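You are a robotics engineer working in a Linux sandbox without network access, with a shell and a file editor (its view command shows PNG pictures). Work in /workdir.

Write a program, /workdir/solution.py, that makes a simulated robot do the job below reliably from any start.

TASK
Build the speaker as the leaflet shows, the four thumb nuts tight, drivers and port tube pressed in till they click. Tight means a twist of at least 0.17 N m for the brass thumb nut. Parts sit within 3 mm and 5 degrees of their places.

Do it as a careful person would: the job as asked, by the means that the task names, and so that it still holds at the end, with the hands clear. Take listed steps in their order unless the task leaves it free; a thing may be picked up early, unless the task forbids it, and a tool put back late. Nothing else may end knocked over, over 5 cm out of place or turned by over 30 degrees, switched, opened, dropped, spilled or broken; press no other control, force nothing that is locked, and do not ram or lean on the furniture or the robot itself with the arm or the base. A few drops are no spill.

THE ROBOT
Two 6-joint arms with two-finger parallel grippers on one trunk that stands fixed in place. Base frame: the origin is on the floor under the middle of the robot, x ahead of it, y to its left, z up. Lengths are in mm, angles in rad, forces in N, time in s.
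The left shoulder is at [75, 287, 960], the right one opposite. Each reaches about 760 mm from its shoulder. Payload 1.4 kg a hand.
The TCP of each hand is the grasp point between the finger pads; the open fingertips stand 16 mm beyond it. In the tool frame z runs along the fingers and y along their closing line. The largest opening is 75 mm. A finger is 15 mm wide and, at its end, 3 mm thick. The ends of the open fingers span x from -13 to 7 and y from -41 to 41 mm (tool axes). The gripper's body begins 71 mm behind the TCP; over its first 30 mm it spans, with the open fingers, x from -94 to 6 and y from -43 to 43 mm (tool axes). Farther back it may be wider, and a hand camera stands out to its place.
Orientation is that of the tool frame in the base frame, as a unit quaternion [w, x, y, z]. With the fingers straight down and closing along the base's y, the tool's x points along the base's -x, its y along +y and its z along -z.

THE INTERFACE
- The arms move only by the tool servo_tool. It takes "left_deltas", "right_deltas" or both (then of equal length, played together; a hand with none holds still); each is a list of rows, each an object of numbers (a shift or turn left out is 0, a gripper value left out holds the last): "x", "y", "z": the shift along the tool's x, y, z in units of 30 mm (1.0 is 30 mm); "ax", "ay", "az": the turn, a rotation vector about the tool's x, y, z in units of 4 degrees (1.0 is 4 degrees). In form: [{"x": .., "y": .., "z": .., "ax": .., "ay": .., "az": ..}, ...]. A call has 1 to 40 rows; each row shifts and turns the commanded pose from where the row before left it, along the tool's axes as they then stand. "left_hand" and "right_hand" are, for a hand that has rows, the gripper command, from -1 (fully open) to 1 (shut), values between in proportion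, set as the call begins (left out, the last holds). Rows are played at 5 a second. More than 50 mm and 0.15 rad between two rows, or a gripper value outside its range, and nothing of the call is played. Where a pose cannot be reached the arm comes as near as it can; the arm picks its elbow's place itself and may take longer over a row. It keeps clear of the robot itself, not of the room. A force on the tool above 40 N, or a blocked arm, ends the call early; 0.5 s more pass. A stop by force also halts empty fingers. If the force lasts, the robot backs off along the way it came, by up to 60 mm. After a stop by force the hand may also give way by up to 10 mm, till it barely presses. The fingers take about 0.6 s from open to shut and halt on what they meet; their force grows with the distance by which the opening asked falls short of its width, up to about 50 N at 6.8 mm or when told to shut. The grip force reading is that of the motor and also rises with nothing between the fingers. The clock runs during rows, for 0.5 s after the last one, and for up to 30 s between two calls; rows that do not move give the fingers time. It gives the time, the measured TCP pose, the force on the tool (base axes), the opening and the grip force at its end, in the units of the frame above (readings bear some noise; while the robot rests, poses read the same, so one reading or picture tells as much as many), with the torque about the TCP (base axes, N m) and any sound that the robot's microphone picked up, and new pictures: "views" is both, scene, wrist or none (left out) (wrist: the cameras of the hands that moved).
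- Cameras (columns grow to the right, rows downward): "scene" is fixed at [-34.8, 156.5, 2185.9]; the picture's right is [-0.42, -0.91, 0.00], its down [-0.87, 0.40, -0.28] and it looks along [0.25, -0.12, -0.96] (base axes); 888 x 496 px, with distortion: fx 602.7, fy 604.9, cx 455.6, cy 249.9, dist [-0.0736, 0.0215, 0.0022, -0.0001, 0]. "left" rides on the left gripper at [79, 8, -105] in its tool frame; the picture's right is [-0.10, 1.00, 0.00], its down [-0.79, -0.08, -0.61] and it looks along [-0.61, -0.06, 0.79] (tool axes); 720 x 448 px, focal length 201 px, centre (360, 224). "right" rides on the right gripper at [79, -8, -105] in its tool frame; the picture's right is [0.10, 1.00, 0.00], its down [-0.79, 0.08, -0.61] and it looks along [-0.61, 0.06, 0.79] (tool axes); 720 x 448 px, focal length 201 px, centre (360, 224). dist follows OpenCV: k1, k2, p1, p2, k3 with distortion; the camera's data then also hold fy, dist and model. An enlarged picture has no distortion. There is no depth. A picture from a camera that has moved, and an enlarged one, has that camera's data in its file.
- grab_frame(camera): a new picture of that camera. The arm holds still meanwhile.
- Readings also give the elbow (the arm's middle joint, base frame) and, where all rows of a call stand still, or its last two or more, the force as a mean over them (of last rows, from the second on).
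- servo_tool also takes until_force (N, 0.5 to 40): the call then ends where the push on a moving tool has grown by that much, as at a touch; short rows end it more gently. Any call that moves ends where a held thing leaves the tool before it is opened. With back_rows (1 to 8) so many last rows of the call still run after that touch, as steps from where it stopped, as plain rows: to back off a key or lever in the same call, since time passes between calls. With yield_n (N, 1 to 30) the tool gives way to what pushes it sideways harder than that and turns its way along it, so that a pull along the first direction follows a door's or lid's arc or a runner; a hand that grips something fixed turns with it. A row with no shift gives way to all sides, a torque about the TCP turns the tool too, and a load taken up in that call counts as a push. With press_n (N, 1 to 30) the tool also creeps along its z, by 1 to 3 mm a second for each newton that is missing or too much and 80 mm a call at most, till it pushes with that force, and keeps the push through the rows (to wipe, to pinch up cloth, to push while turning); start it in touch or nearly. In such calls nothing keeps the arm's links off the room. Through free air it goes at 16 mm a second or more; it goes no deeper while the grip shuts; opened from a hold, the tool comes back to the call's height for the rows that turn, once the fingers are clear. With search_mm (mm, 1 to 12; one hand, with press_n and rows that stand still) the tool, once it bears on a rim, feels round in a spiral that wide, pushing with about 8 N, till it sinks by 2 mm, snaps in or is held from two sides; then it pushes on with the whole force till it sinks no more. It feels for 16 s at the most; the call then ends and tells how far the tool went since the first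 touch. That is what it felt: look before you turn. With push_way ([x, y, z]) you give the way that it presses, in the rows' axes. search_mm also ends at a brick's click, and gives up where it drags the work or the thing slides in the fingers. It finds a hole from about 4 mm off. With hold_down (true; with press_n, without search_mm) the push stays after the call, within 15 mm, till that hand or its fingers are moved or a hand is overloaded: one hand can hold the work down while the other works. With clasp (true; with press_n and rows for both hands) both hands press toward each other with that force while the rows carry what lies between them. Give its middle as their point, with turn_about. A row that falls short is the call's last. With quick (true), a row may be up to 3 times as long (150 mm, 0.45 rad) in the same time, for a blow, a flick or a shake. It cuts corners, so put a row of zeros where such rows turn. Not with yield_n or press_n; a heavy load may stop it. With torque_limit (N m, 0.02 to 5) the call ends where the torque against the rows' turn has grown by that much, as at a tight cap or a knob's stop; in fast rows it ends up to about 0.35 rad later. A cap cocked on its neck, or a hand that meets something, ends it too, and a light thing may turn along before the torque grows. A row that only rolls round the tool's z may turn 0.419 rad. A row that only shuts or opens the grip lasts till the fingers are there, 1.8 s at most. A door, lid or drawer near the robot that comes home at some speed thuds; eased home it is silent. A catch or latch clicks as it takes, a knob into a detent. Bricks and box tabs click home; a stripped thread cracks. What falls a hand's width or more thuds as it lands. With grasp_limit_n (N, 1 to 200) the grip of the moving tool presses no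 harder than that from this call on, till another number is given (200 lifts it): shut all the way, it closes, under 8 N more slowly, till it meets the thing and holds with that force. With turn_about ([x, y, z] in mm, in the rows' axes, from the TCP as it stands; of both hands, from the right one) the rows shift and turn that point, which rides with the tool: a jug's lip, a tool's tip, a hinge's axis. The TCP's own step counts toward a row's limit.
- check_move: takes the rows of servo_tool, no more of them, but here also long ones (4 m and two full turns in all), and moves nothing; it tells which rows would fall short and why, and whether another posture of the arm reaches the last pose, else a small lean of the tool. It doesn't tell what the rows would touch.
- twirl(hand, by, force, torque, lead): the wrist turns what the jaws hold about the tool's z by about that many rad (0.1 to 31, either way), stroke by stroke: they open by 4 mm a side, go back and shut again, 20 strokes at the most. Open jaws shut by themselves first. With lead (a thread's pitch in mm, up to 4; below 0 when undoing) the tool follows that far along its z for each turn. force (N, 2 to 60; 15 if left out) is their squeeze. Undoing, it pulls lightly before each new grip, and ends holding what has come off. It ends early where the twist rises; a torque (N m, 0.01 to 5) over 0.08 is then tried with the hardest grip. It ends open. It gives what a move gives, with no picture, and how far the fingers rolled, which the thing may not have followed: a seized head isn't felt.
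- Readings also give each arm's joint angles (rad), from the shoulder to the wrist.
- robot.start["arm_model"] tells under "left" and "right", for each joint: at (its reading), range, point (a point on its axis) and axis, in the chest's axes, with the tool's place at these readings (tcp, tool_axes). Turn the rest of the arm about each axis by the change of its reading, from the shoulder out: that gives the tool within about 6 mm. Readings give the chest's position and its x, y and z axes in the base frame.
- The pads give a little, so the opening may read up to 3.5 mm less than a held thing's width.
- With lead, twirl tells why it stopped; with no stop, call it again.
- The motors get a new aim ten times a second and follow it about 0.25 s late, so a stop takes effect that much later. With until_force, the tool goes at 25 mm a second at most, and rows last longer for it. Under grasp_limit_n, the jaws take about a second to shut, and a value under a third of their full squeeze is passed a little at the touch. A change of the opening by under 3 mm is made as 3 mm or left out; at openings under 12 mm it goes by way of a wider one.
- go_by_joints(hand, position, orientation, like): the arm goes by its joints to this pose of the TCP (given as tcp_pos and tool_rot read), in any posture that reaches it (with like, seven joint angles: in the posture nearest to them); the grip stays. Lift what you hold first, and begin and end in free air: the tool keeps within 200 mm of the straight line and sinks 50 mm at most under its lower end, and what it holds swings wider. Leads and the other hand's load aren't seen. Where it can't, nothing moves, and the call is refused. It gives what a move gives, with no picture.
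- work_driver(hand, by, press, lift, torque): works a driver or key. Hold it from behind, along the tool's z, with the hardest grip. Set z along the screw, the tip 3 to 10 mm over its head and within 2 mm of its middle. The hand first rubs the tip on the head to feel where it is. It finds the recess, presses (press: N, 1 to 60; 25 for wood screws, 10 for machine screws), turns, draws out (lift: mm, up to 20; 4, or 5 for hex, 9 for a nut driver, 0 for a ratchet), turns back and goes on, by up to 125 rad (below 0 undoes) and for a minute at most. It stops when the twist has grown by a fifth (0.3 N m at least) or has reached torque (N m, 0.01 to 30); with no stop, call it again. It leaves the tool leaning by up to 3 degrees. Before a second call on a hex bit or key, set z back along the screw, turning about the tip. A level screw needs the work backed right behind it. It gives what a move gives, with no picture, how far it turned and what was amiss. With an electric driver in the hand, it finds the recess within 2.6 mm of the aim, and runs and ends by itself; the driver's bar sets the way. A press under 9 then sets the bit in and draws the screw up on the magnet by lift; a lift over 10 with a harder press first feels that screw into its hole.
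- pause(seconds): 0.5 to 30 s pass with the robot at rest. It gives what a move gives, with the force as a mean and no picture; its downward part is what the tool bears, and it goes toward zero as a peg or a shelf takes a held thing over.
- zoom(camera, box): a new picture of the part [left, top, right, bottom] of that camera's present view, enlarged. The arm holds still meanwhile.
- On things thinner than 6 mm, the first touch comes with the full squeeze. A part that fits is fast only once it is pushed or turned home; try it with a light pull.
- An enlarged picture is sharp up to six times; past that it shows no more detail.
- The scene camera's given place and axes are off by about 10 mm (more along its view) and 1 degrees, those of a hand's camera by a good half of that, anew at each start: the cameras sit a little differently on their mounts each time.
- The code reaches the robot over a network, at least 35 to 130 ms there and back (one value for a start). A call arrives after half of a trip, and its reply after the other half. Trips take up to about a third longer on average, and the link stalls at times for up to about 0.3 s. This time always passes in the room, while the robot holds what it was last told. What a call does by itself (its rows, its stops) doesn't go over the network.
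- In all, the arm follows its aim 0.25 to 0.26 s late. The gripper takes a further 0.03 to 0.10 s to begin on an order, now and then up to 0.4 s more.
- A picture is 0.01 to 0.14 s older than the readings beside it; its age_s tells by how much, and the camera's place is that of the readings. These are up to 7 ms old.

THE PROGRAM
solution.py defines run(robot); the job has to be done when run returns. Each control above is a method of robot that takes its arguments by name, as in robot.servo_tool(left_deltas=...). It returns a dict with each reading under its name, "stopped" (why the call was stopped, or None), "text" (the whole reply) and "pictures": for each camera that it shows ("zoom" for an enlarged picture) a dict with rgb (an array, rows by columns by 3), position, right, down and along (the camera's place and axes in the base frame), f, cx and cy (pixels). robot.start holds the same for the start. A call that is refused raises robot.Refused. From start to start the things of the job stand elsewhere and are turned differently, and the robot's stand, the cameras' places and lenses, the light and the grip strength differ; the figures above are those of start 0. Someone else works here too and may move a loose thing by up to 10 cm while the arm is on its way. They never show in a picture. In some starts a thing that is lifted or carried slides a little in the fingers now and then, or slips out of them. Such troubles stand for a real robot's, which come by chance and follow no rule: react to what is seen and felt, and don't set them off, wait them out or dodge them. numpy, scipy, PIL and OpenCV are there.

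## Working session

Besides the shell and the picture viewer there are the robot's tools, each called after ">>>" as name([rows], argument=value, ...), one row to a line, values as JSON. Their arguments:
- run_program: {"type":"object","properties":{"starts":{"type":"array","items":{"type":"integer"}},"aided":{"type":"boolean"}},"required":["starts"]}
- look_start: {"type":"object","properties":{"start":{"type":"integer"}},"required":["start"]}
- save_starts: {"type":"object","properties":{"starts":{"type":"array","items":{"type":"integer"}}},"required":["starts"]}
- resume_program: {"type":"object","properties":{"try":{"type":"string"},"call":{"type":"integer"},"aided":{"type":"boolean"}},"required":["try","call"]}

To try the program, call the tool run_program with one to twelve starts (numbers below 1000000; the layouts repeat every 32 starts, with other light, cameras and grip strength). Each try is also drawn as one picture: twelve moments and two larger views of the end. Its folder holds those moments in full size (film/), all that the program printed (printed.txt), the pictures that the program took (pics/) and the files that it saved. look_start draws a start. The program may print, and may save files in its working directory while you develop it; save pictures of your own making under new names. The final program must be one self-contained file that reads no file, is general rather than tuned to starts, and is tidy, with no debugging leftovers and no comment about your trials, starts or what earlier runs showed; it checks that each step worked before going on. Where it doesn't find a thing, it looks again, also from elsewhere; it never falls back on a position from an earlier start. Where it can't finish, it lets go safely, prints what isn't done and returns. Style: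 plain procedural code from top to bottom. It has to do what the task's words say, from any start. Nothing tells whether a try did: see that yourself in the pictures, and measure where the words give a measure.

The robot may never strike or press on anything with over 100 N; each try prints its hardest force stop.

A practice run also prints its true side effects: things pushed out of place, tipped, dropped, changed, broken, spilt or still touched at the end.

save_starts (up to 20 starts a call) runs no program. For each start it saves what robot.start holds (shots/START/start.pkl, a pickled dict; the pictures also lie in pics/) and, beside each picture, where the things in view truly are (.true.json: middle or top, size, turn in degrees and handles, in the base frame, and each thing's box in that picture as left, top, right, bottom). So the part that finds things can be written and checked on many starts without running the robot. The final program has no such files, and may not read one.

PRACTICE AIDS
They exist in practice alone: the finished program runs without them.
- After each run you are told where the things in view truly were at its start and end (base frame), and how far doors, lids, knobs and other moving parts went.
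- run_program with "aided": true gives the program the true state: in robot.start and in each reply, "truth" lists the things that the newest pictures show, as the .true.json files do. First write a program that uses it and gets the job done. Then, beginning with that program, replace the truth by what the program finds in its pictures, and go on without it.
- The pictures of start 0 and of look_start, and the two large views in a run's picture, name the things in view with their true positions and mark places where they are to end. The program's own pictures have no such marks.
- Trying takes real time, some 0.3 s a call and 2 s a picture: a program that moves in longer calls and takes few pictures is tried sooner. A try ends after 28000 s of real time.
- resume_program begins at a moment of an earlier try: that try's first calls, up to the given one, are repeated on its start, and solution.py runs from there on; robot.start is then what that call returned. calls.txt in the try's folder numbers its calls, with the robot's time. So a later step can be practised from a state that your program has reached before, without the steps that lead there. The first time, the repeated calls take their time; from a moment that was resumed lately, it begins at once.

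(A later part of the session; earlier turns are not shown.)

View /workdir/dev/a.png

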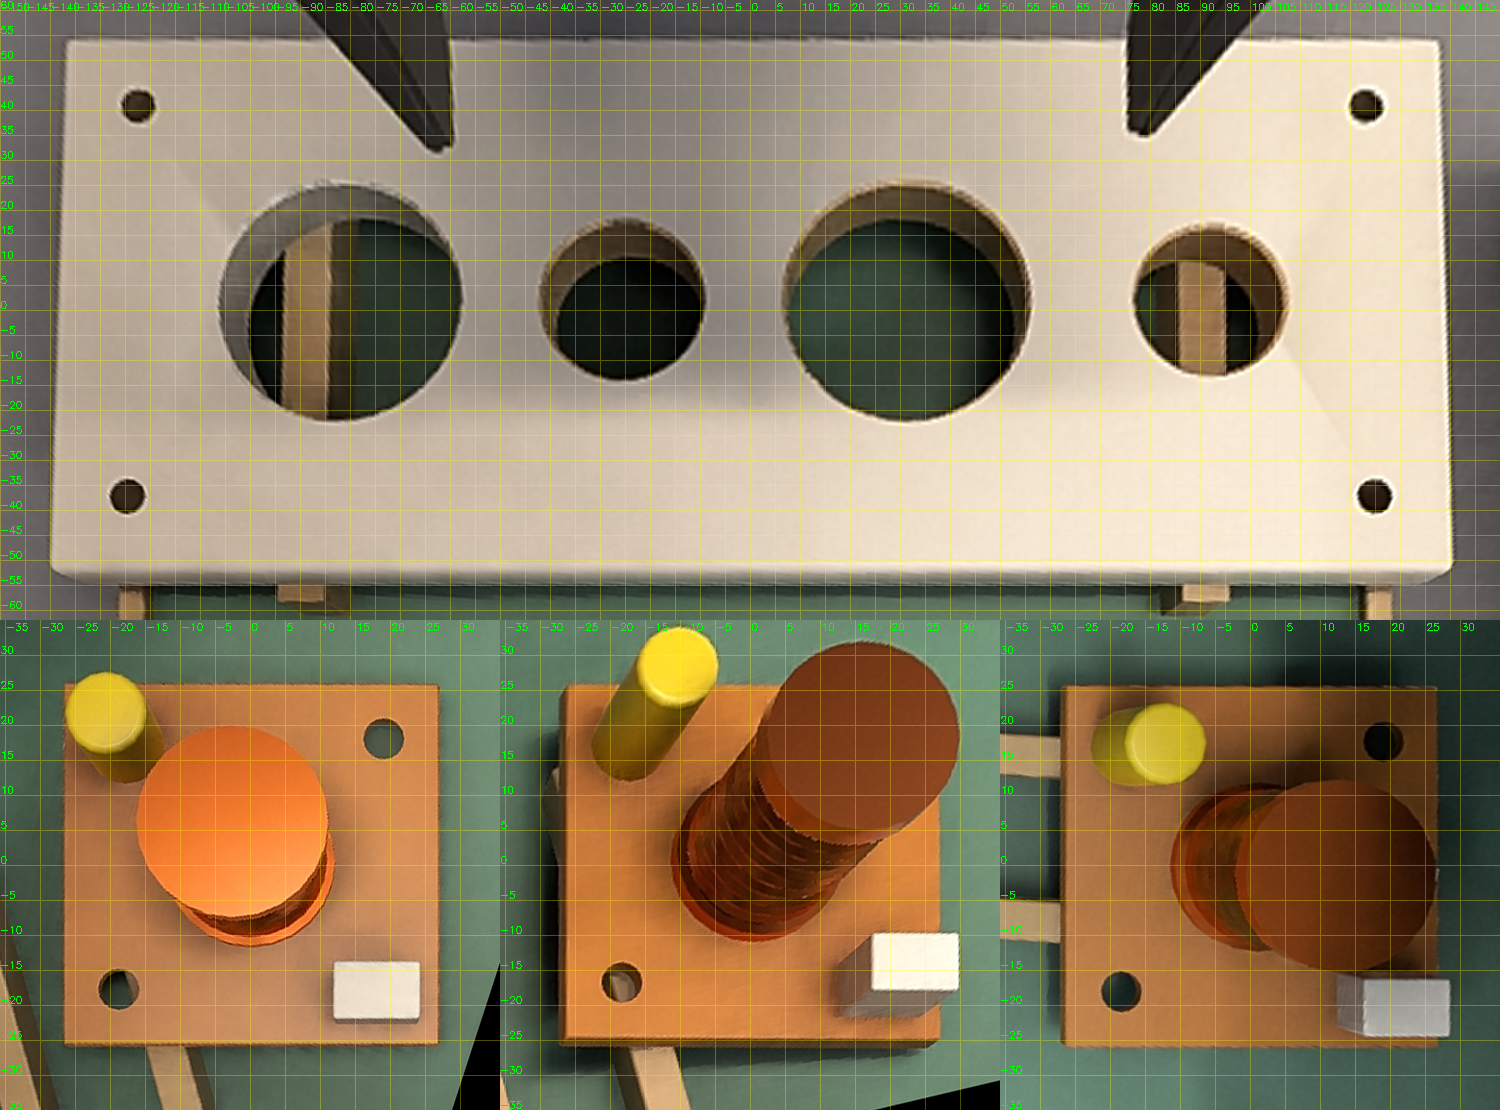

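```bash
cd /workdir; ls; ls dev runs; cat dev/core.py
```

```text
dev
pics
runs
shots
solution.py
start0
dev:
a.png
b.png
base.py
cab21.pkl
cal1.py
cal2.py
cal3.py
cal_010_start17.pkl
cal_010_start4.pkl
cmdtrack.py
core.py
e1.py
e2.py
e3.py
e4.py
e5.py
fitcab.py
meas1.py
mk.sh
mont.py
runs.py
sheet.py
sheet0.png
sheet16.png
sheet24.png
sheet8.png
tools.py
truth.py

runs:
002_start1
004_start7
005_start7
006_start7
007_start15
008_start15
009_start21
010_start17
010_start4
011_start4
import cv2
import numpy as np
from scipy import ndimage
from scipy.spatial import ConvexHull
from scipy.spatial.transform import Rotation

TABLE = 740.0
RIM = TABLE + 82.0
UP = np.array([0.0, 0.0, 1.0])


def unit(v):
    v = np.asarray(v, float)
    return v / np.maximum(np.linalg.norm(v, axis=-1, keepdims=True), 1e-9)


def turn(vector):
    return Rotation.from_rotvec(vector).as_matrix()


def turn_of(matrix):
    return Rotation.from_matrix(matrix[:3, :3]).as_rotvec()


def frame(at=(0, 0, 0), yaw=0.0, axes=None):
    pose = np.eye(4)
    pose[:3, :3] = turn(UP * np.radians(yaw)) if axes is None else axes
    pose[:3, 3] = at
    return pose


def inv(pose):
    return frame(-pose[:3, :3].T @ pose[:3, 3], axes=pose[:3, :3].T)


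def apply(pose, points):
    return np.asarray(points, float) @ pose[:3, :3].T + pose[:3, 3]


def nudge(pose, twist):
    return frame(pose[:3, 3] + twist[:3], axes=turn(twist[3:]) @ pose[:3, :3])


def twist_between(a, b):
    return np.r_[b[:3, 3] - a[:3, 3], turn_of(b[:3, :3] @ a[:3, :3].T)]


def chain(model, angles):
    """Tool pose and the joints' points and axes, in the chest's frame."""
    moved, points, axes = np.eye(4), [], []
    for j in (0, 1, 3, 4, 5, 6):
        point, axis = np.array(model['point'][j]), unit(model['axis'][j])
        points.append(apply(moved, point))
        axes.append(moved[:3, :3] @ axis)
        rot = turn(axis * (angles[j] - model['at'][j]))
        moved = moved @ frame(point - rot @ point, axes=rot)
    tool = frame(model['tcp'], axes=Rotation.from_matrix(np.transpose(model['tool_axes'])).as_matrix())
    return moved @ tool, np.array(points), np.array(axes)


def to_pixels(view, points):
    local = apply(inv(view['pose']), points)
    return local[..., :2] / np.maximum(local[..., 2:], 1.0) * view['f'] + view['centre']


def line(a, b, step=4.0, trim=1.5):
    a, b = np.asarray(a, float), np.asarray(b, float)
    length = np.linalg.norm(b - a)
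    along = np.linspace(trim, length - trim, max(2, int(length / step)))
    return np.c_[a + along[:, None] * unit(b - a), np.tile(unit(b - a), (len(along), 1))]


def polygon(corners, z, step=4.0):
    corners = [(x, y, z) for x, y in corners]
    return np.vstack([line(a, b, step) for a, b in zip(corners, corners[1:] + corners[:1])])


def rectangle(x, y, z, step=4.0):
    return polygon([(-x, -y), (x, -y), (x, y), (-x, y)], z, step)


def circle(x, y, z, radius, count=32):
    a = np.arange(count) * 2 * np.pi / count
    return np.c_[x + radius * np.cos(a), y + radius * np.sin(a), np.full(count, z), -np.sin(a), np.cos(a), 0 * a]


def flip(edges):
    return edges * [1, 1, 1, -1, -1, -1]


def cabinet_edges(eye):
    half = [(114, -43), (114, -30), (128, -30), (128, 30), (114, 30), (114, 43)]
    inner = half + [(-x, -y) for x, y in half]
    floor = polygon(inner, -70)
    floor = floor[(np.cross(floor[:, 3:], eye - floor[:, :3])[:, 2] > 8) & (np.abs(floor[:, 0]) > 14)]
    deep = [floor]
    for x in (-113.25, -76.75, 31.75, 68.25):
        side = np.sign(eye[0] - x)
        if abs(eye[0] - x) > 35:
            deep.append(line((x + 1.25 * side, -28 * side, -64), (x + 1.25 * side, 28 * side, -64)))
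            deep.append(line((x + 1.25 * side, 28 * side, -70), (x + 1.25 * side, -28 * side, -70)))
    deep = np.vstack(deep)
    at_rim = deep[:, :3] + (eye - deep[:, :3]) * (-deep[:, 2] / (eye[2] - deep[:, 2]))[:, None]
    deep = deep[(np.abs(at_rim[:, 0]) < 124) & (np.abs(at_rim[:, 1]) < 39)]
    foot = rectangle(140, 55, -70)
    foot = foot[np.cross(foot[:, 3:], eye - foot[:, :3])[:, 2] < -40]
    return [('wood', rectangle(140, 55, 0)), ('wood', flip(polygon(inner, 0))), ('light', deep)]


SHADES = {'wood': (1.5, 0, -1.0), 'light': (0.33, 0.34, 0.33)}


def shade(view, name, blur=1.0):
    if (name, blur) not in view:
        view[name, blur] = cv2.GaussianBlur(view['log'] @ np.float32(SHADES[name]), (0, 0), blur)
    return view[name, blur]


def sample(image, pixels):
    return ndimage.map_coordinates(image, [pixels[..., 1] - 0.5, pixels[..., 0] - 0.5], order=1, mode='nearest')


def edge_pixels(view, pose, edges):
    points = apply(pose, edges[:, :3])
    pixels = to_pixels(view, points)
    along = unit(to_pixels(view, points + 0.2 * edges[:, 3:] @ pose[:3, :3].T) - pixels)
    return points, pixels, np.c_[-along[:, 1], along[:, 0]]


def inside(view, pixels):
    height, width = view['free'].shape
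    return (pixels > 3).all(-1) & (pixels < (width - 3, height - 3)).all(-1) & (sample(view['free'], pixels) > 0.5)


def match_edges(view, pose, model, reach):
    found = []
    steps = np.arange(-reach - 1.5, reach + 1.6, 0.5)
    for name, edges in model(apply(inv(pose), view['pose'][:3, 3])):
        points, pixels, normals = edge_pixels(view, pose, edges)
        keep = inside(view, pixels)
        points, pixels, normals = points[keep], pixels[keep], normals[keep]
        profile = sample(shade(view, name), pixels[:, None] + steps[:, None] * normals[:, None])
        drop = profile[:, :-4] - profile[:, 4:]
        best = np.argmax(np.minimum(drop[:, 1:-1], 0.15 + 0.2 * drop[:, 1:-1]) * np.exp(-0.5 * (steps[3:-3] / reach) ** 2), 1) + 1
        before, peak, after = (drop[np.arange(len(best)), best + k] for k in (-1, 0, 1))
        offset = steps[best + 2] + 0.5 * np.clip(0.5 * (before - after) / np.minimum(before - 2 * peak + after, -1e-9), -1, 1)
        found.append(np.c_[apply(inv(pose), points), pixels + offset[:, None] * normals, normals, np.clip(peak / 0.08, 0, 1)])
    return np.vstack(found)


def fit(view, model, start, prior, spread, reaches=(8, 5, 3, 2, 2)):
    pose, firm = start, np.diag(1 / np.r_[spread[:3], np.radians(spread[3:])] ** 2)
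    for reach in reaches:
        found = match_edges(view, pose, model, reach)
        for _ in range(4):
            points = apply(pose, found[:, :3])
            local = apply(inv(view['pose']), points)
            miss = ((found[:, 3:5] - to_pixels(view, points)) * found[:, 5:7]).sum(1)
            pull = np.c_[found[:, 5:7], -(found[:, 5:7] * local[:, :2]).sum(1) / local[:, 2]] * (view['f'] / local[:, 2:]) @ view['pose'][:3, :3].T
            slope = np.c_[pull, np.cross(points - pose[:3, 3], pull)]
            weight = found[:, 7] / (1 + (miss / (0.3 * reach)) ** 2) ** 2 / 4
            info = slope.T * weight @ slope
            pose = nudge(pose, np.linalg.solve(info + firm, slope.T * weight @ miss + firm @ twist_between(pose, prior)))
    good = (found[:, 7] > 0.5) & (np.abs(miss) < 1.2)
    return {'pose': pose, 'count': good.sum(), 'share': good.sum() / max(len(good), 1), 'info': info, 'rms': np.sqrt(np.mean(miss[good] ** 2))}


def search(view, model, guess, shift, yaws=(0,), keep=3):
    """Shift the model over the table plane and keep the best poses."""
    grid = np.mgrid[-1:1:25j, -1:1:25j].reshape(2, -1).T * shift
    grid = np.c_[grid, 0 * grid[:, 0]]
    distance = np.linalg.norm(guess[:3, 3] - view['pose'][:3, 3])
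    blur = float(np.clip(round(shift / 20 * view['f'] / distance), 1, 8))
    height, width = view['free'].shape
    ranked = []
    for yaw in yaws:
        pose, score = nudge(guess, np.r_[0, 0, 0, UP * np.radians(yaw)]), 0
        for name, edges in model(apply(inv(pose), view['pose'][:3, 3])):
            points, _, normals = edge_pixels(view, pose, edges[::2])
            pixels = to_pixels(view, points + grid[:, None])
            a, b = (np.clip(pixels + side * blur * normals, 0, (width - 1, height - 1)).astype(int) for side in (-1, 1))
            image = shade(view, name, blur)
            drop = (image[a[..., 1], a[..., 0]] - image[b[..., 1], b[..., 0]]) * view['free'][a[..., 1], a[..., 0]] * view['free'][b[..., 1], b[..., 0]]
            score = score + np.clip(drop, -0.15, 0.15).sum(1)
        ranked.append((score.max(), nudge(pose, np.r_[grid[score.argmax()], 0, 0, 0])))
    return [pose for _, pose in sorted(ranked, key=lambda r: -r[0])[:keep]]


def make_view(picture):
    rgb = picture['rgb']
    axes = Rotation.from_matrix(np.c_[picture['right'], picture['down'], picture['along']]).as_matrix()
    dark = cv2.blur(rgb, (3, 3)).max(2) < 60
    dark = cv2.morphologyEx(dark.astype('uint8'), cv2.MORPH_OPEN, np.ones((5, 5)))
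    return {'rgb': rgb, 'log': np.log(rgb.astype('float32') + 12), 'pose': frame(picture['position'], axes=axes), 'f': picture['f'],
            'centre': np.array([picture['cx'], picture['cy']]), 'free': np.ones(rgb.shape[:2], 'float32')}
```

```bash
cd /workdir; cat dev/base.py; cat dev/mk.sh; cat dev/runs.py; cat dev/truth.py; cat dev/mont.py; cat dev/meas1.py
```

```text
import numpy as np, cv2, pickle, time
from scipy.spatial.transform import Rotation as Rot
np.set_printoptions(precision=2, suppress=True, linewidth=200)
LOG=[]
class G: pass
g=G()
def upd(r, name='', kw=None):
    if 'time_s' in r:
        g.r = {**g.r, **{k:v for k,v in r.items() if k!='pictures'}}
    LOG.append(dict(name=name, kw=kw, r={k:v for k,v in r.items() if k!='pictures'}, state=dict(g.r),
        pics={c:{k:v for k,v in p.items() if k!='rgb'} for c,p in (r.get('pictures') or {}).items()}))
    return r
def call(name, **kw):
    return upd(getattr(g.robot,name)(**kw), name, kw)
def init(robot):
    g.robot=robot; g.r={k:v for k,v in robot.start.items() if k!='pictures'}
    upd(robot.start,'start')
def save(): pickle.dump(LOG,open('log.pkl','wb'))
def pose(h):
    q=g.r[h+'_tool_rot']
    return np.array(g.r[h+'_tcp_pos'],float), Rot.from_quat([q[1],q[2],q[3],q[0]]).as_matrix()
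DOWN=np.diag([-1.,1,-1])
def ori(yaw,tilt=0):
    return Rot.from_euler('z',yaw,degrees=True).as_matrix()@Rot.from_euler('y',-tilt,degrees=True).as_matrix()@DOWN
def rows_for(R0, dp, R1, step=30, astep=0.12, hold=0):
    rv=Rot.from_matrix(R0.T@R1).as_rotvec()
    n=int(max(1,np.ceil(np.linalg.norm(dp)/step),np.ceil(np.linalg.norm(rv)/astep)))
    rows=[];R=R0
    for i in range(n):
        d=R.T@dp/n/30; a=np.degrees(rv)/n/4
        rows.append(dict(x=d[0],y=d[1],z=d[2],ax=a[0],ay=a[1],az=a[2]))
        R=R@Rot.from_rotvec(rv/n).as_matrix()
    return [{k:float(v) for k,v in r.items()} for r in rows]+[{'x':0.0}]*hold
def move(h,p,R=None,step=30,hold=1,**kw):
    p0,R0=pose(h)
    if R is None:R=R0
    rows=rows_for(R0,np.array(p,float)-p0,R,step,hold=hold)
    for i in range(0,len(rows),40):
        r=call('servo_tool',**{h+'_deltas':rows[i:i+40]},**kw)
        if r['stopped']: print('STOP',r['stopped']); break
    p1,R1=pose(h)
    print(f"t{g.r['time_s']} {h} to",np.array(p,float),'err',p1-p,np.degrees(Rot.from_matrix(R1@R.T).as_rotvec()),'F',g.r[h+'_force'],'w',g.r[h+'_width'])
    return r
def goto(h,p,R=None,n=2,**kw):
    if R is None:R=pose(h)[1]
    for i in range(n): r=move(h,p,R,**kw)
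    return r
def zoom(cam,c=(360,224),k=1,name=None):
    w,hh=(888,496) if cam=='scene' else (720,448)
    c=[np.clip(c[0],w/2/k,w-w/2/k),np.clip(c[1],hh/2/k,hh-hh/2/k)]
    r=call('zoom',camera=cam,box=[float(c[0]-w/2/k),float(c[1]-hh/2/k),float(c[0]+w/2/k),float(c[1]+hh/2/k)])
    return r['pictures']['zoom']
def grab(cam): return call('grab_frame',camera=cam)['pictures'][cam]
def proj(pic,P):
    d=np.array(P,float)-pic['position']
    return np.array([d@pic['right'],d@pic['down']]).T/np.atleast_1d(d@pic['along'])[...,None].squeeze()[...,None]*pic['f']+[pic['cx'],pic['cy']]
#!/bin/bash
cd /workdir; cat dev/base.py $1 > solution.py
import pickle,glob,json,cv2,numpy as np
np.set_printoptions(precision=2, suppress=True, linewidth=220)
def pics(run):
    L=pickle.load(open(f'/workdir/runs/{run}/log.pkl','rb'))
    files=sorted(f for f in glob.glob(f'/workdir/runs/{run}/pics/*.png') if not f.split('/')[-1].startswith('000'))
    E=[(i,e) for i,e in enumerate(L) if i and e['pics']]
    assert len(E)==len(files),(len(E),len(files))
    for (i,e),f in zip(E,files):
        p=dict(list(e['pics'].values())[0]); p['rgb']=cv2.imread(f)[:,:,::-1].copy()
        yield i,e,p,f,L
def draw(view,pose,model,im=None,col=(0,255,0)):
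    import core
    if im is None: im=view['rgb'][:,:,::-1].copy()
    for name,ed in model(core.apply(core.inv(pose),view['pose'][:3,3])):
        for q in core.to_pixels(view,core.apply(pose,ed[:,:3])):
            if abs(q).max()<3000: cv2.circle(im,(int((q[0]-.5)*16),int((q[1]-.5)*16)),14,col,-1,cv2.LINE_AA,4)
    return im
import json,numpy as np
def truth(s):
    T={}
    for c in ['scene','left','right']:
        for t in json.load(open(f'/workdir/shots/{s%32}/pics/000_{c}.true.json'))['things']:
            T.setdefault((t['name'],tuple(t['centre'])),t)
    return list(T.values())
def one(T,n): return [t for t in T if n in t['name']]
import sys,cv2,numpy as np
out,cols,scale=sys.argv[1],int(sys.argv[2]),float(sys.argv[3])
ims=[]
for f in sys.argv[4:]:
    im=cv2.imread(f); im=cv2.resize(im,(int(720*scale),int(448*scale)),interpolation=cv2.INTER_AREA)
    cv2.putText(im,f.split('/')[-1][:-4],(5,14),0,0.45,(0,255,255),1); ims.append(im)
while len(ims)%cols: ims.append(np.zeros_like(ims[0]))
cv2.imwrite(out,np.vstack([np.hstack(ims[i:i+cols]) for i in range(0,len(ims),cols)]))
from core import *; from runs import *; import core, tools
core.SHADES.update(white=(0,0.3,0.7),orange=(1.5,-1.0,-.5))
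P={f[-12:-4]:p for i,e,p,f,L in pics('009_start21')}
ims=[]
def rect(v,pose,ur,vr,s,z=0,grid=10):
    T=inv(pose)@v['pose']; p=dict(rgb=v['rgb'],f=v['f'],cx=v['centre'][0],cy=v['centre'][1])
    return tools.rectify(p,[0,0,z],[1,0,0],[0,1,0],ur,vr,s,T[:3,:3],T[:3,3],grid=grid)
def best(v,m,G,shift,yaws,spread,reaches=(12,10,8,5,3,2,2)):
    rs=[fit(v,m,s,G,spread,reaches) for s in search(v,m,G,shift,yaws,4)]
    return max(rs,key=lambda r:r['count'])
if __name__=='__main__':
  m=lambda eye:[('white',rectangle(139.5,54.5,0))]
  v=make_view(P['070_zoom']); r=best(v,m,frame((471,158,774),-92),45,(-4,0,4),[30,30,30,6,6,6]); print(r['count'],r['share'],r['pose'])
  ims.append(rect(v,r['pose'],(-150,150),(-62,62),5,grid=5))
  m=lambda eye:[('orange',rectangle(27,26,0,2))]
  row=[]
  P6={f[-12:-4]:p for i,e,p,f,L in pics('006_start7')}
  for p,G in ((P['090_zoom'],frame((355,94,758),-108)),(P['094_zoom'],frame((355,94,758),-108)),(P6['067_zoom'],frame((423,239,758),3))):
    v=make_view(p); r=best(v,m,G,35,(-8,-4,0,4,8),[30,30,30,10,10,6],(20,15,12,10,8,5,3,2,2)); print(r['count'],r['share'],r['pose'],inv(r['pose'])@v['pose'][:,3])
    row.append(rect(v,r['pose'],(-35.7,35.7),(-35,35),7,grid=5)[:,:500])
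  ims.append(np.hstack(row))
  cv2.imwrite('a.png',np.vstack(ims))
```

View /workdir/start0/pics/000_scene.png

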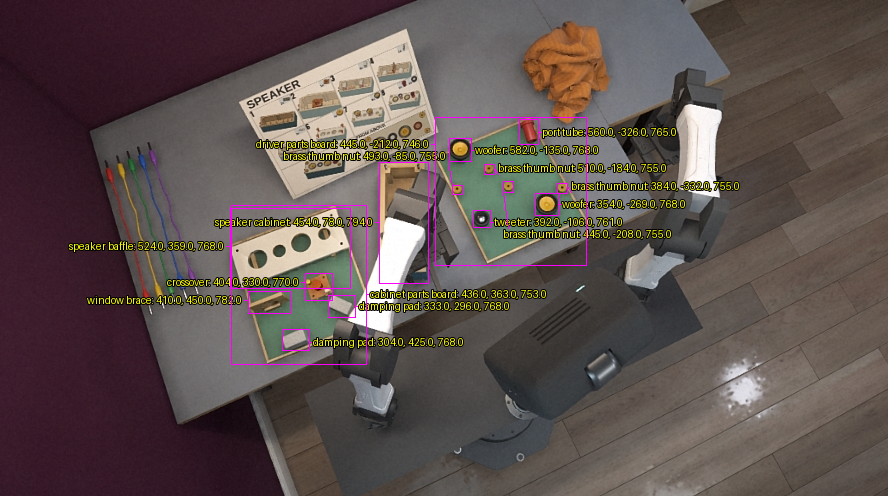

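```bash
cd /workdir; python3 dev/mont.py dev/a.png 2 1 runs/008_start15/pics/039* runs/008_start15/pics/041* runs/008_start15/pics/047* runs/008_start15/pics/060* runs/008_start15/pics/049* runs/008_start15/pics/062*; ls runs/008_start15/pics | head -80 | tr '\n' ' '; cat shots/0/pics/000_scene.true.json | head -c 2500
```

```text
000_left.json 000_left.png 000_right.json 000_right.png 000_scene.json 000_scene.png 011_left.json 011_left.png 012_zoom.json 012_zoom.png 013_zoom.json 013_zoom.png 016_left.json 016_left.png 017_zoom.json 017_zoom.png 018_zoom.json 018_zoom.png 021_left.json 021_left.png 022_zoom.json 022_zoom.png 023_zoom.json 023_zoom.png 027_left.json 027_left.png 028_zoom.json 028_zoom.png 029_zoom.json 029_zoom.png 038_right.json 038_right.png 039_zoom.json 039_zoom.png 040_right.json 040_right.png 041_zoom.json 041_zoom.png 042_right.json 042_right.png 043_zoom.json 043_zoom.png 046_right.json 046_right.png 047_zoom.json 047_zoom.png 048_right.json 048_right.png 049_zoom.json 049_zoom.png 050_right.json 050_right.png 051_zoom.json 051_zoom.png 052_right.json 052_right.png 053_zoom.json 053_zoom.png 059_right.json 059_right.png 060_zoom.json 060_zoom.png 061_right.json 061_right.png 062_zoom.json 062_zoom.png 063_right.json 063_right.png 064_zoom.json 064_zoom.png {"time_s": 0.0, "things": [{"name": "speaker cabinet", "centre": [454.0, 78.0, 794.0], "size": [296.0, 110.0, 109.0], "yaw": -23.0, "tilt": 0, "foot_top_z": [740.0, 849.0], "box": [379, 162, 428, 283]}, {"name": "crossover", "centre": [404.0, 330.0, 770.0], "size": [54.0, 52.0, 28.0], "yaw": -93.0, "tilt": 0, "foot_top_z": [756.0, 784.0], "box": [305, 273, 332, 300]}, {"name": "window brace", "centre": [410.0, 450.0, 782.0], "size": [84.0, 9.0, 68.0], "yaw": -93.0, "tilt": 0, "foot_top_z": [748.0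, 816.0], "box": [248, 291, 290, 313]}, {"name": "damping pad", "centre": [304.0, 425.0, 768.0], "size": [30.0, 54.0, 40.0], "yaw": -1.0, "tilt": 0, "foot_top_z": [748.0, 788.0], "box": [282, 329, 309, 350]}, {"name": "damping pad", "centre": [333.0, 296.0, 768.0], "size": [30.0, 54.0, 40.0], "yaw": -48.0, "tilt": 0, "foot_top_z": [748.0, 788.0], "box": [328, 295, 355, 317]}, {"name": "speaker baffle", "centre": [524.0, 359.0, 768.0], "size": [280.0, 110.0, 12.0], "yaw": -93.0, "tilt": 0, "foot_top_z": [762.0, 774.0], "box": [230, 208, 350, 288]}, {"name": "woofer", "centre": [582.0, -135.0, 768.0], "size": [58.0, 58.0, 41.0], "yaw": 2.0, "tilt": 0, "foot_top_z": [748.0, 789.0], "box": [449, 138, 471, 161]}, {"name": "woofer", "centre": [354.0, -269.0, 768.0], "size": [58.0, 58.0, 41.0], "yaw": -169.0, "tilt": 0, "foot_top_z": [748.0, 789.0], "box": [535, 193, 558, 215]}, {"name": "tweeter", "centre": [392.0, -106.0, 761.0], "size": [42.0, 42.0, 27.0], "yaw": -171.0, "tilt": 0, "foot_top_z": [748.0, 775.0], "box": [473, 210, 490, 227]}, {"name": "port tube", "centre": [560.0, -326.0, 765.0], "size": [38.0, 38.0, 54.0], "yaw": 170.0, "tilt": 84, "foot_top_z": [743.0, 787.0], "box": [519, 119, 538, 144]}, {"name": "brass thumb nut", "centre": [493.0, -85.0, 755.0], "size": [24.0, 24.0, 15.0], "yaw": 40.0, "tilt": 0, "foot_top_z": [748.0, 763.0], "box": [452, 185, 462, 194]}, {"name": "brass thumb nut", "centre": [510.0, -184.0, 755.0], "size": [24.0, 24.0, 15.0], "yaw": 102.0, "tilt": 0, "foot_top_z": [748.0, 763.0], "box": [484, 164, 494, 174]}, {"name": "brass thumb nut", "centre": [384.0, -332.0, 755.0], "size": [24.0, 24.0, 15.0], "yaw": -133.0, "tilt": 0, "foot_top_z": [748.0, 763.0], "box": [557, 183, 567, 193]}, {"name": "brass thumb nut", "centre": [445.0, -208.0,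 755.0], "size": [24.0, 24.0, 15.0], "yaw": -19.0, "tilt": 0, "foot_top_z": [748.0, 763.0], "box": [503, 181, 513, 192]}, {"name": "driver parts board", "centre": [445.0, -212.0, 746.0], "size": [280Traceback (most recent call last):
  File "/workdir/dev/mont.py", line 5, in <module>
    im=cv2.imread(f); im=cv2.resize(im,(int(720*scale),int(448*scale)),interpolation=cv2.INTER_AREA)
                         ~~~~~~~~~~^^^^^^^^^^^^^^^^^^^^^^^^^^^^^^^^^^^^^^^^^^^^^^^^^^^^^^^^^^^^^^^^^
cv2.error: OpenCV(4.12.0) /io/opencv/modules/imgproc/src/resize.cpp:4208: error: (-215:Assertion failed) !ssize.empty() in function 'resize'
```

```bash
cd /workdir; P=runs/008_start15/pics; python3 dev/mont.py dev/a.png 2 1 $P/039_zoom.png $P/041_zoom.png $P/047_zoom.png $P/060_zoom.png $P/049_zoom.png $P/062_zoom.png $P/051_zoom.png $P/064_zoom.png; cat dev/cal2.py; cat dev/tools.py
```

```text
from core import *
from runs import *
from scipy.optimize import least_squares
import sys
CH=frame((0,0,960))
def levers(tool,pts,axes):
    # gravity torque proxies (N m) of upper arm, forearm, hand
    com=[((pts[1]+pts[2])/2,1.0,2),((pts[2]+pts[3])/2,1.0,3),(pts[3]*.5+pts[4]*.5,0.5,4),(apply(tool,(-44,0,-110)),0.9,6)]
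    tau=np.zeros(6)
    for c,m,n in com:
        for j in range(n): tau[j]+=np.cross(c-pts[j],[0,0,-9.81*m])@axes[j]/1000
    return tau
def solve(data,model,use,verbose=True):
    rows=[]
    for o in data:
        tool,pts,axes=chain(model,o['q'])
        tau=levers(tool,pts,axes); tool=CH@tool; pts=pts+[0,0,960]
        cam=o['cam']; M=o['r']['pose']; c=M[:3,3]
        q=np.delete(o['q'],2); dirn=np.sign(q-np.delete(o['qprev'],2))
        rows.append((o,tool,pts,axes,tau,cam,M,q,dirn))
    C0=data[0]['C']
    names=['off']*6+['cam']*6+['cab']*4+['sag']*6+['base']*5+['back']*6+['gain']*6+['sgn']*6+['len']*4+['foc']
    sig=np.r_[[.05]*6,[8]*3,[.02]*3,2,2,.02,.5,[.02]*6,[5]*3,.02,.02,[.01]*6,[.02]*6,[.01]*6,[3]*4,.01]
    act=np.array([n in use for n in names])
    def resid(xa,raw=False):
        x=np.zeros(len(names)); x[act]=xa; x=x*sig; out=[];rw=[]
        C=nudge(C0,np.r_[x[12:14],x[15],0,0,x[14]])
        for o,tool,pts,axes,tau,cam,M,q,dirn in rows:
            dq=x[:6]+x[16:22]*tau+x[27:33]*dirn+x[33:39]*(q-[0,.5,1.4,1.2,1.57,0])+x[39:45]*np.tanh(tau/.05)
            E=np.eye(4)
            for j in range(6):
                R=turn(axes[j]*dq[j]); E=E@frame(pts[j]-R@pts[j],axes=R)
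            B=turn([x[25],x[26],0]); E=frame(x[22:25]+pts[0]-B@pts[0],axes=B)@E
            E[:3,3]+=x[45]*unit(pts[2]-pts[1])+x[46]*unit(pts[3]-pts[2])+x[47]*unit(pts[4]-pts[3])+x[48]*unit(np.cross(UP,pts[3]-pts[0]))
            camt=E@cam@frame(x[6:9],axes=turn(x[9:12]))
            pred=cam@inv(camt)@C
            d=twist_between(pred,M); cov=np.linalg.inv(o['r']['info'])+np.diag(np.r_[[.15]*3,[.0007]*3]**2)
            out.append(np.linalg.solve(np.linalg.cholesky(cov),d))
            tp=apply(inv(tool),tool[:3,3]+tool[:3,2]*50)
            rw.append(np.r_[d[:3],np.degrees(d[3:])])
        if raw: return np.array(rw),np.array(out),x
        return np.r_[np.concatenate(out),xa]
    r=least_squares(resid,np.zeros(act.sum()),loss='soft_l1')
    rw,nr,x=resid(r.x,True)
    print(use,'cost %.0f'%r.cost,'mad',1.48*np.median(np.abs(rw),0),'rms',np.sqrt((rw**2).mean(0)))
    if verbose:
      for n in dict.fromkeys(names):
        if n in use:
            m=np.array([k==n for k in names]); print('    ',n,np.where(sig[m]<.4,np.degrees(x[m]),x[m]))
    return rw,x
if __name__=='__main__':
  for run in sys.argv[1:]:
    out,am=pickle.load(open(f'cal_{run}.pkl','rb'))
    for h in ('left','right'):
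        data=[o for o in out if o['h']==h]; print(run,h)
        b=['off','cam','cab']
        solve(data,am[h],b,False)
        solve(data,am[h],b+['sag'])
        for k in ('base','back','gain','sgn','len'): solve(data,am[h],b+['sag',k],False)
import numpy as np, cv2, json, pickle, glob
from scipy.spatial.transform import Rotation as Rot
np.set_printoptions(precision=2, suppress=True, linewidth=200)
def load(f):
    d=json.load(open(f[:-4]+'.json'))
    d={k:(np.array(v,float) if isinstance(v,list) else v) for k,v in d.items()}
    d['rgb']=cv2.imread(f)[:,:,::-1].copy(); return d
def camRt(p):
    R=np.array([p['right'],p['down'],p['along']]).T
    u,s,vt=np.linalg.svd(R); return u@vt,p['position']
def project(p,P,R=None,t=None):
    if R is None:R,t=camRt(p)
    d=(np.array(P,float)-t)@R
    return d[...,:2]/d[...,2:]*p['f']+[p['cx'],p['cy']]
def rectify(p,o,u,v,ur,vr,s,R=None,t=None,grid=10,gamma=1):
    U,V=np.meshgrid(np.arange(ur[0],ur[1],1/s),np.arange(vr[1],vr[0],-1/s))
    P=np.array(o)+U[...,None]*np.array(u)+V[...,None]*np.array(v)
    q=project(p,P,R,t).astype('float32')
    im=cv2.remap(p['rgb'][:,:,::-1],q[...,0],q[...,1],cv2.INTER_CUBIC)
    im=(255*(im/255.)**gamma).astype('uint8').copy()
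    if grid:
        ov=im.copy()
        for a in range(int(np.ceil(ur[0]/grid))*grid,int(ur[1]),grid):
            x=int(round((a-ur[0])*s)); cv2.line(ov,(x,0),(x,im.shape[0]),(0,255,255),1); cv2.putText(im,str(a),(x+1,10),0,0.33,(0,255,0),1); cv2.putText(ov,str(a),(x+1,10),0,0.33,(0,255,0),1)
        for b in range(int(np.ceil(vr[0]/grid))*grid,int(vr[1]),grid):
            y=int(round((vr[1]-b)*s)); cv2.line(ov,(0,y),(im.shape[1],y),(0,255,255),1); cv2.putText(im,str(b),(0,y-2),0,0.33,(0,255,0),1); cv2.putText(ov,str(b),(0,y-2),0,0.33,(0,255,0),1)
        im=cv2.addWeighted(im,0.7,ov,0.3,0)
    return im
from scipy.optimize import least_squares
from scipy import ndimage
def feats(p,sig=1.0):
    im=cv2.GaussianBlur(p['rgb'].astype('float32'),(0,0),sig)+12
    L=np.log(im); return dict(lum=L.mean(2),warm=L[...,0]-L[...,2],wood=L[...,0]*1.5-L[...,2]*1.0,R=L[...,0],dark=im.max(2)<70)
def seg(a,b,step=4,trim=2):
    a,b=np.array(a,float),np.array(b,float); n=max(2,int(np.linalg.norm(b-a)/step)); T=(b-a)/np.linalg.norm(b-a)
    s=np.linspace(trim,np.linalg.norm(b-a)-trim,n); return a+s[:,None]*T,np.tile(T,(n,1))
def rect(hx,hy,z,step=4,c=(0,0)):
    C=[(-hx,-hy),(hx,-hy),(hx,hy),(-hx,hy)]; S=[seg((C[i][0]+c[0],C[i][1]+c[1],z),(C[(i+1)%4][0]+c[0],C[(i+1)%4][1]+c[1],z),step) for i in range(4)]
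    return np.vstack([s[0] for s in S]),np.vstack([s[1] for s in S])
def circ(c,r,n=24):
    a=np.arange(n)*2*np.pi/n; return np.array(c)+r*np.c_[np.cos(a),np.sin(a),0*a],np.c_[-np.sin(a),np.cos(a),0*a]
def samp(img,q): return ndimage.map_coordinates(img,[q[...,1]-.5,q[...,0]-.5],order=1,mode='nearest')
def edges(p,F,R,t,P,T,L):
    q=project(p,P,R,t); d=project(p,P+T*.5,R,t)-q; d/=np.linalg.norm(d,axis=1)[:,None]; n=np.c_[-d[:,1],d[:,0]]
    s=np.arange(-L-1,L+1.01,.5); pr=samp(F,q[:,None]+s[None,:,None]*n[:,None]); gr=pr[:,:-4]-pr[:,4:]; s=s[2:-2]
    k=np.argmax(gr[:,1:-1]*np.exp(-.5*(s[1:-1]/L)**2),1)+1; i=np.arange(len(P)); a,b,c=gr[i,k-1],gr[i,k],gr[i,k+1]
    off=s[k]+np.clip(.5*(a-c)/np.minimum(a-2*b+c,-1e-9),-1,1)*.5
    ok=(q[:,0]>3)&(q[:,0]<717)&(q[:,1]>3)&(q[:,1]<445)&((P-t)@R[:,2]>20)
    return q+off[:,None]*n,n,np.where(ok,b,0)
```

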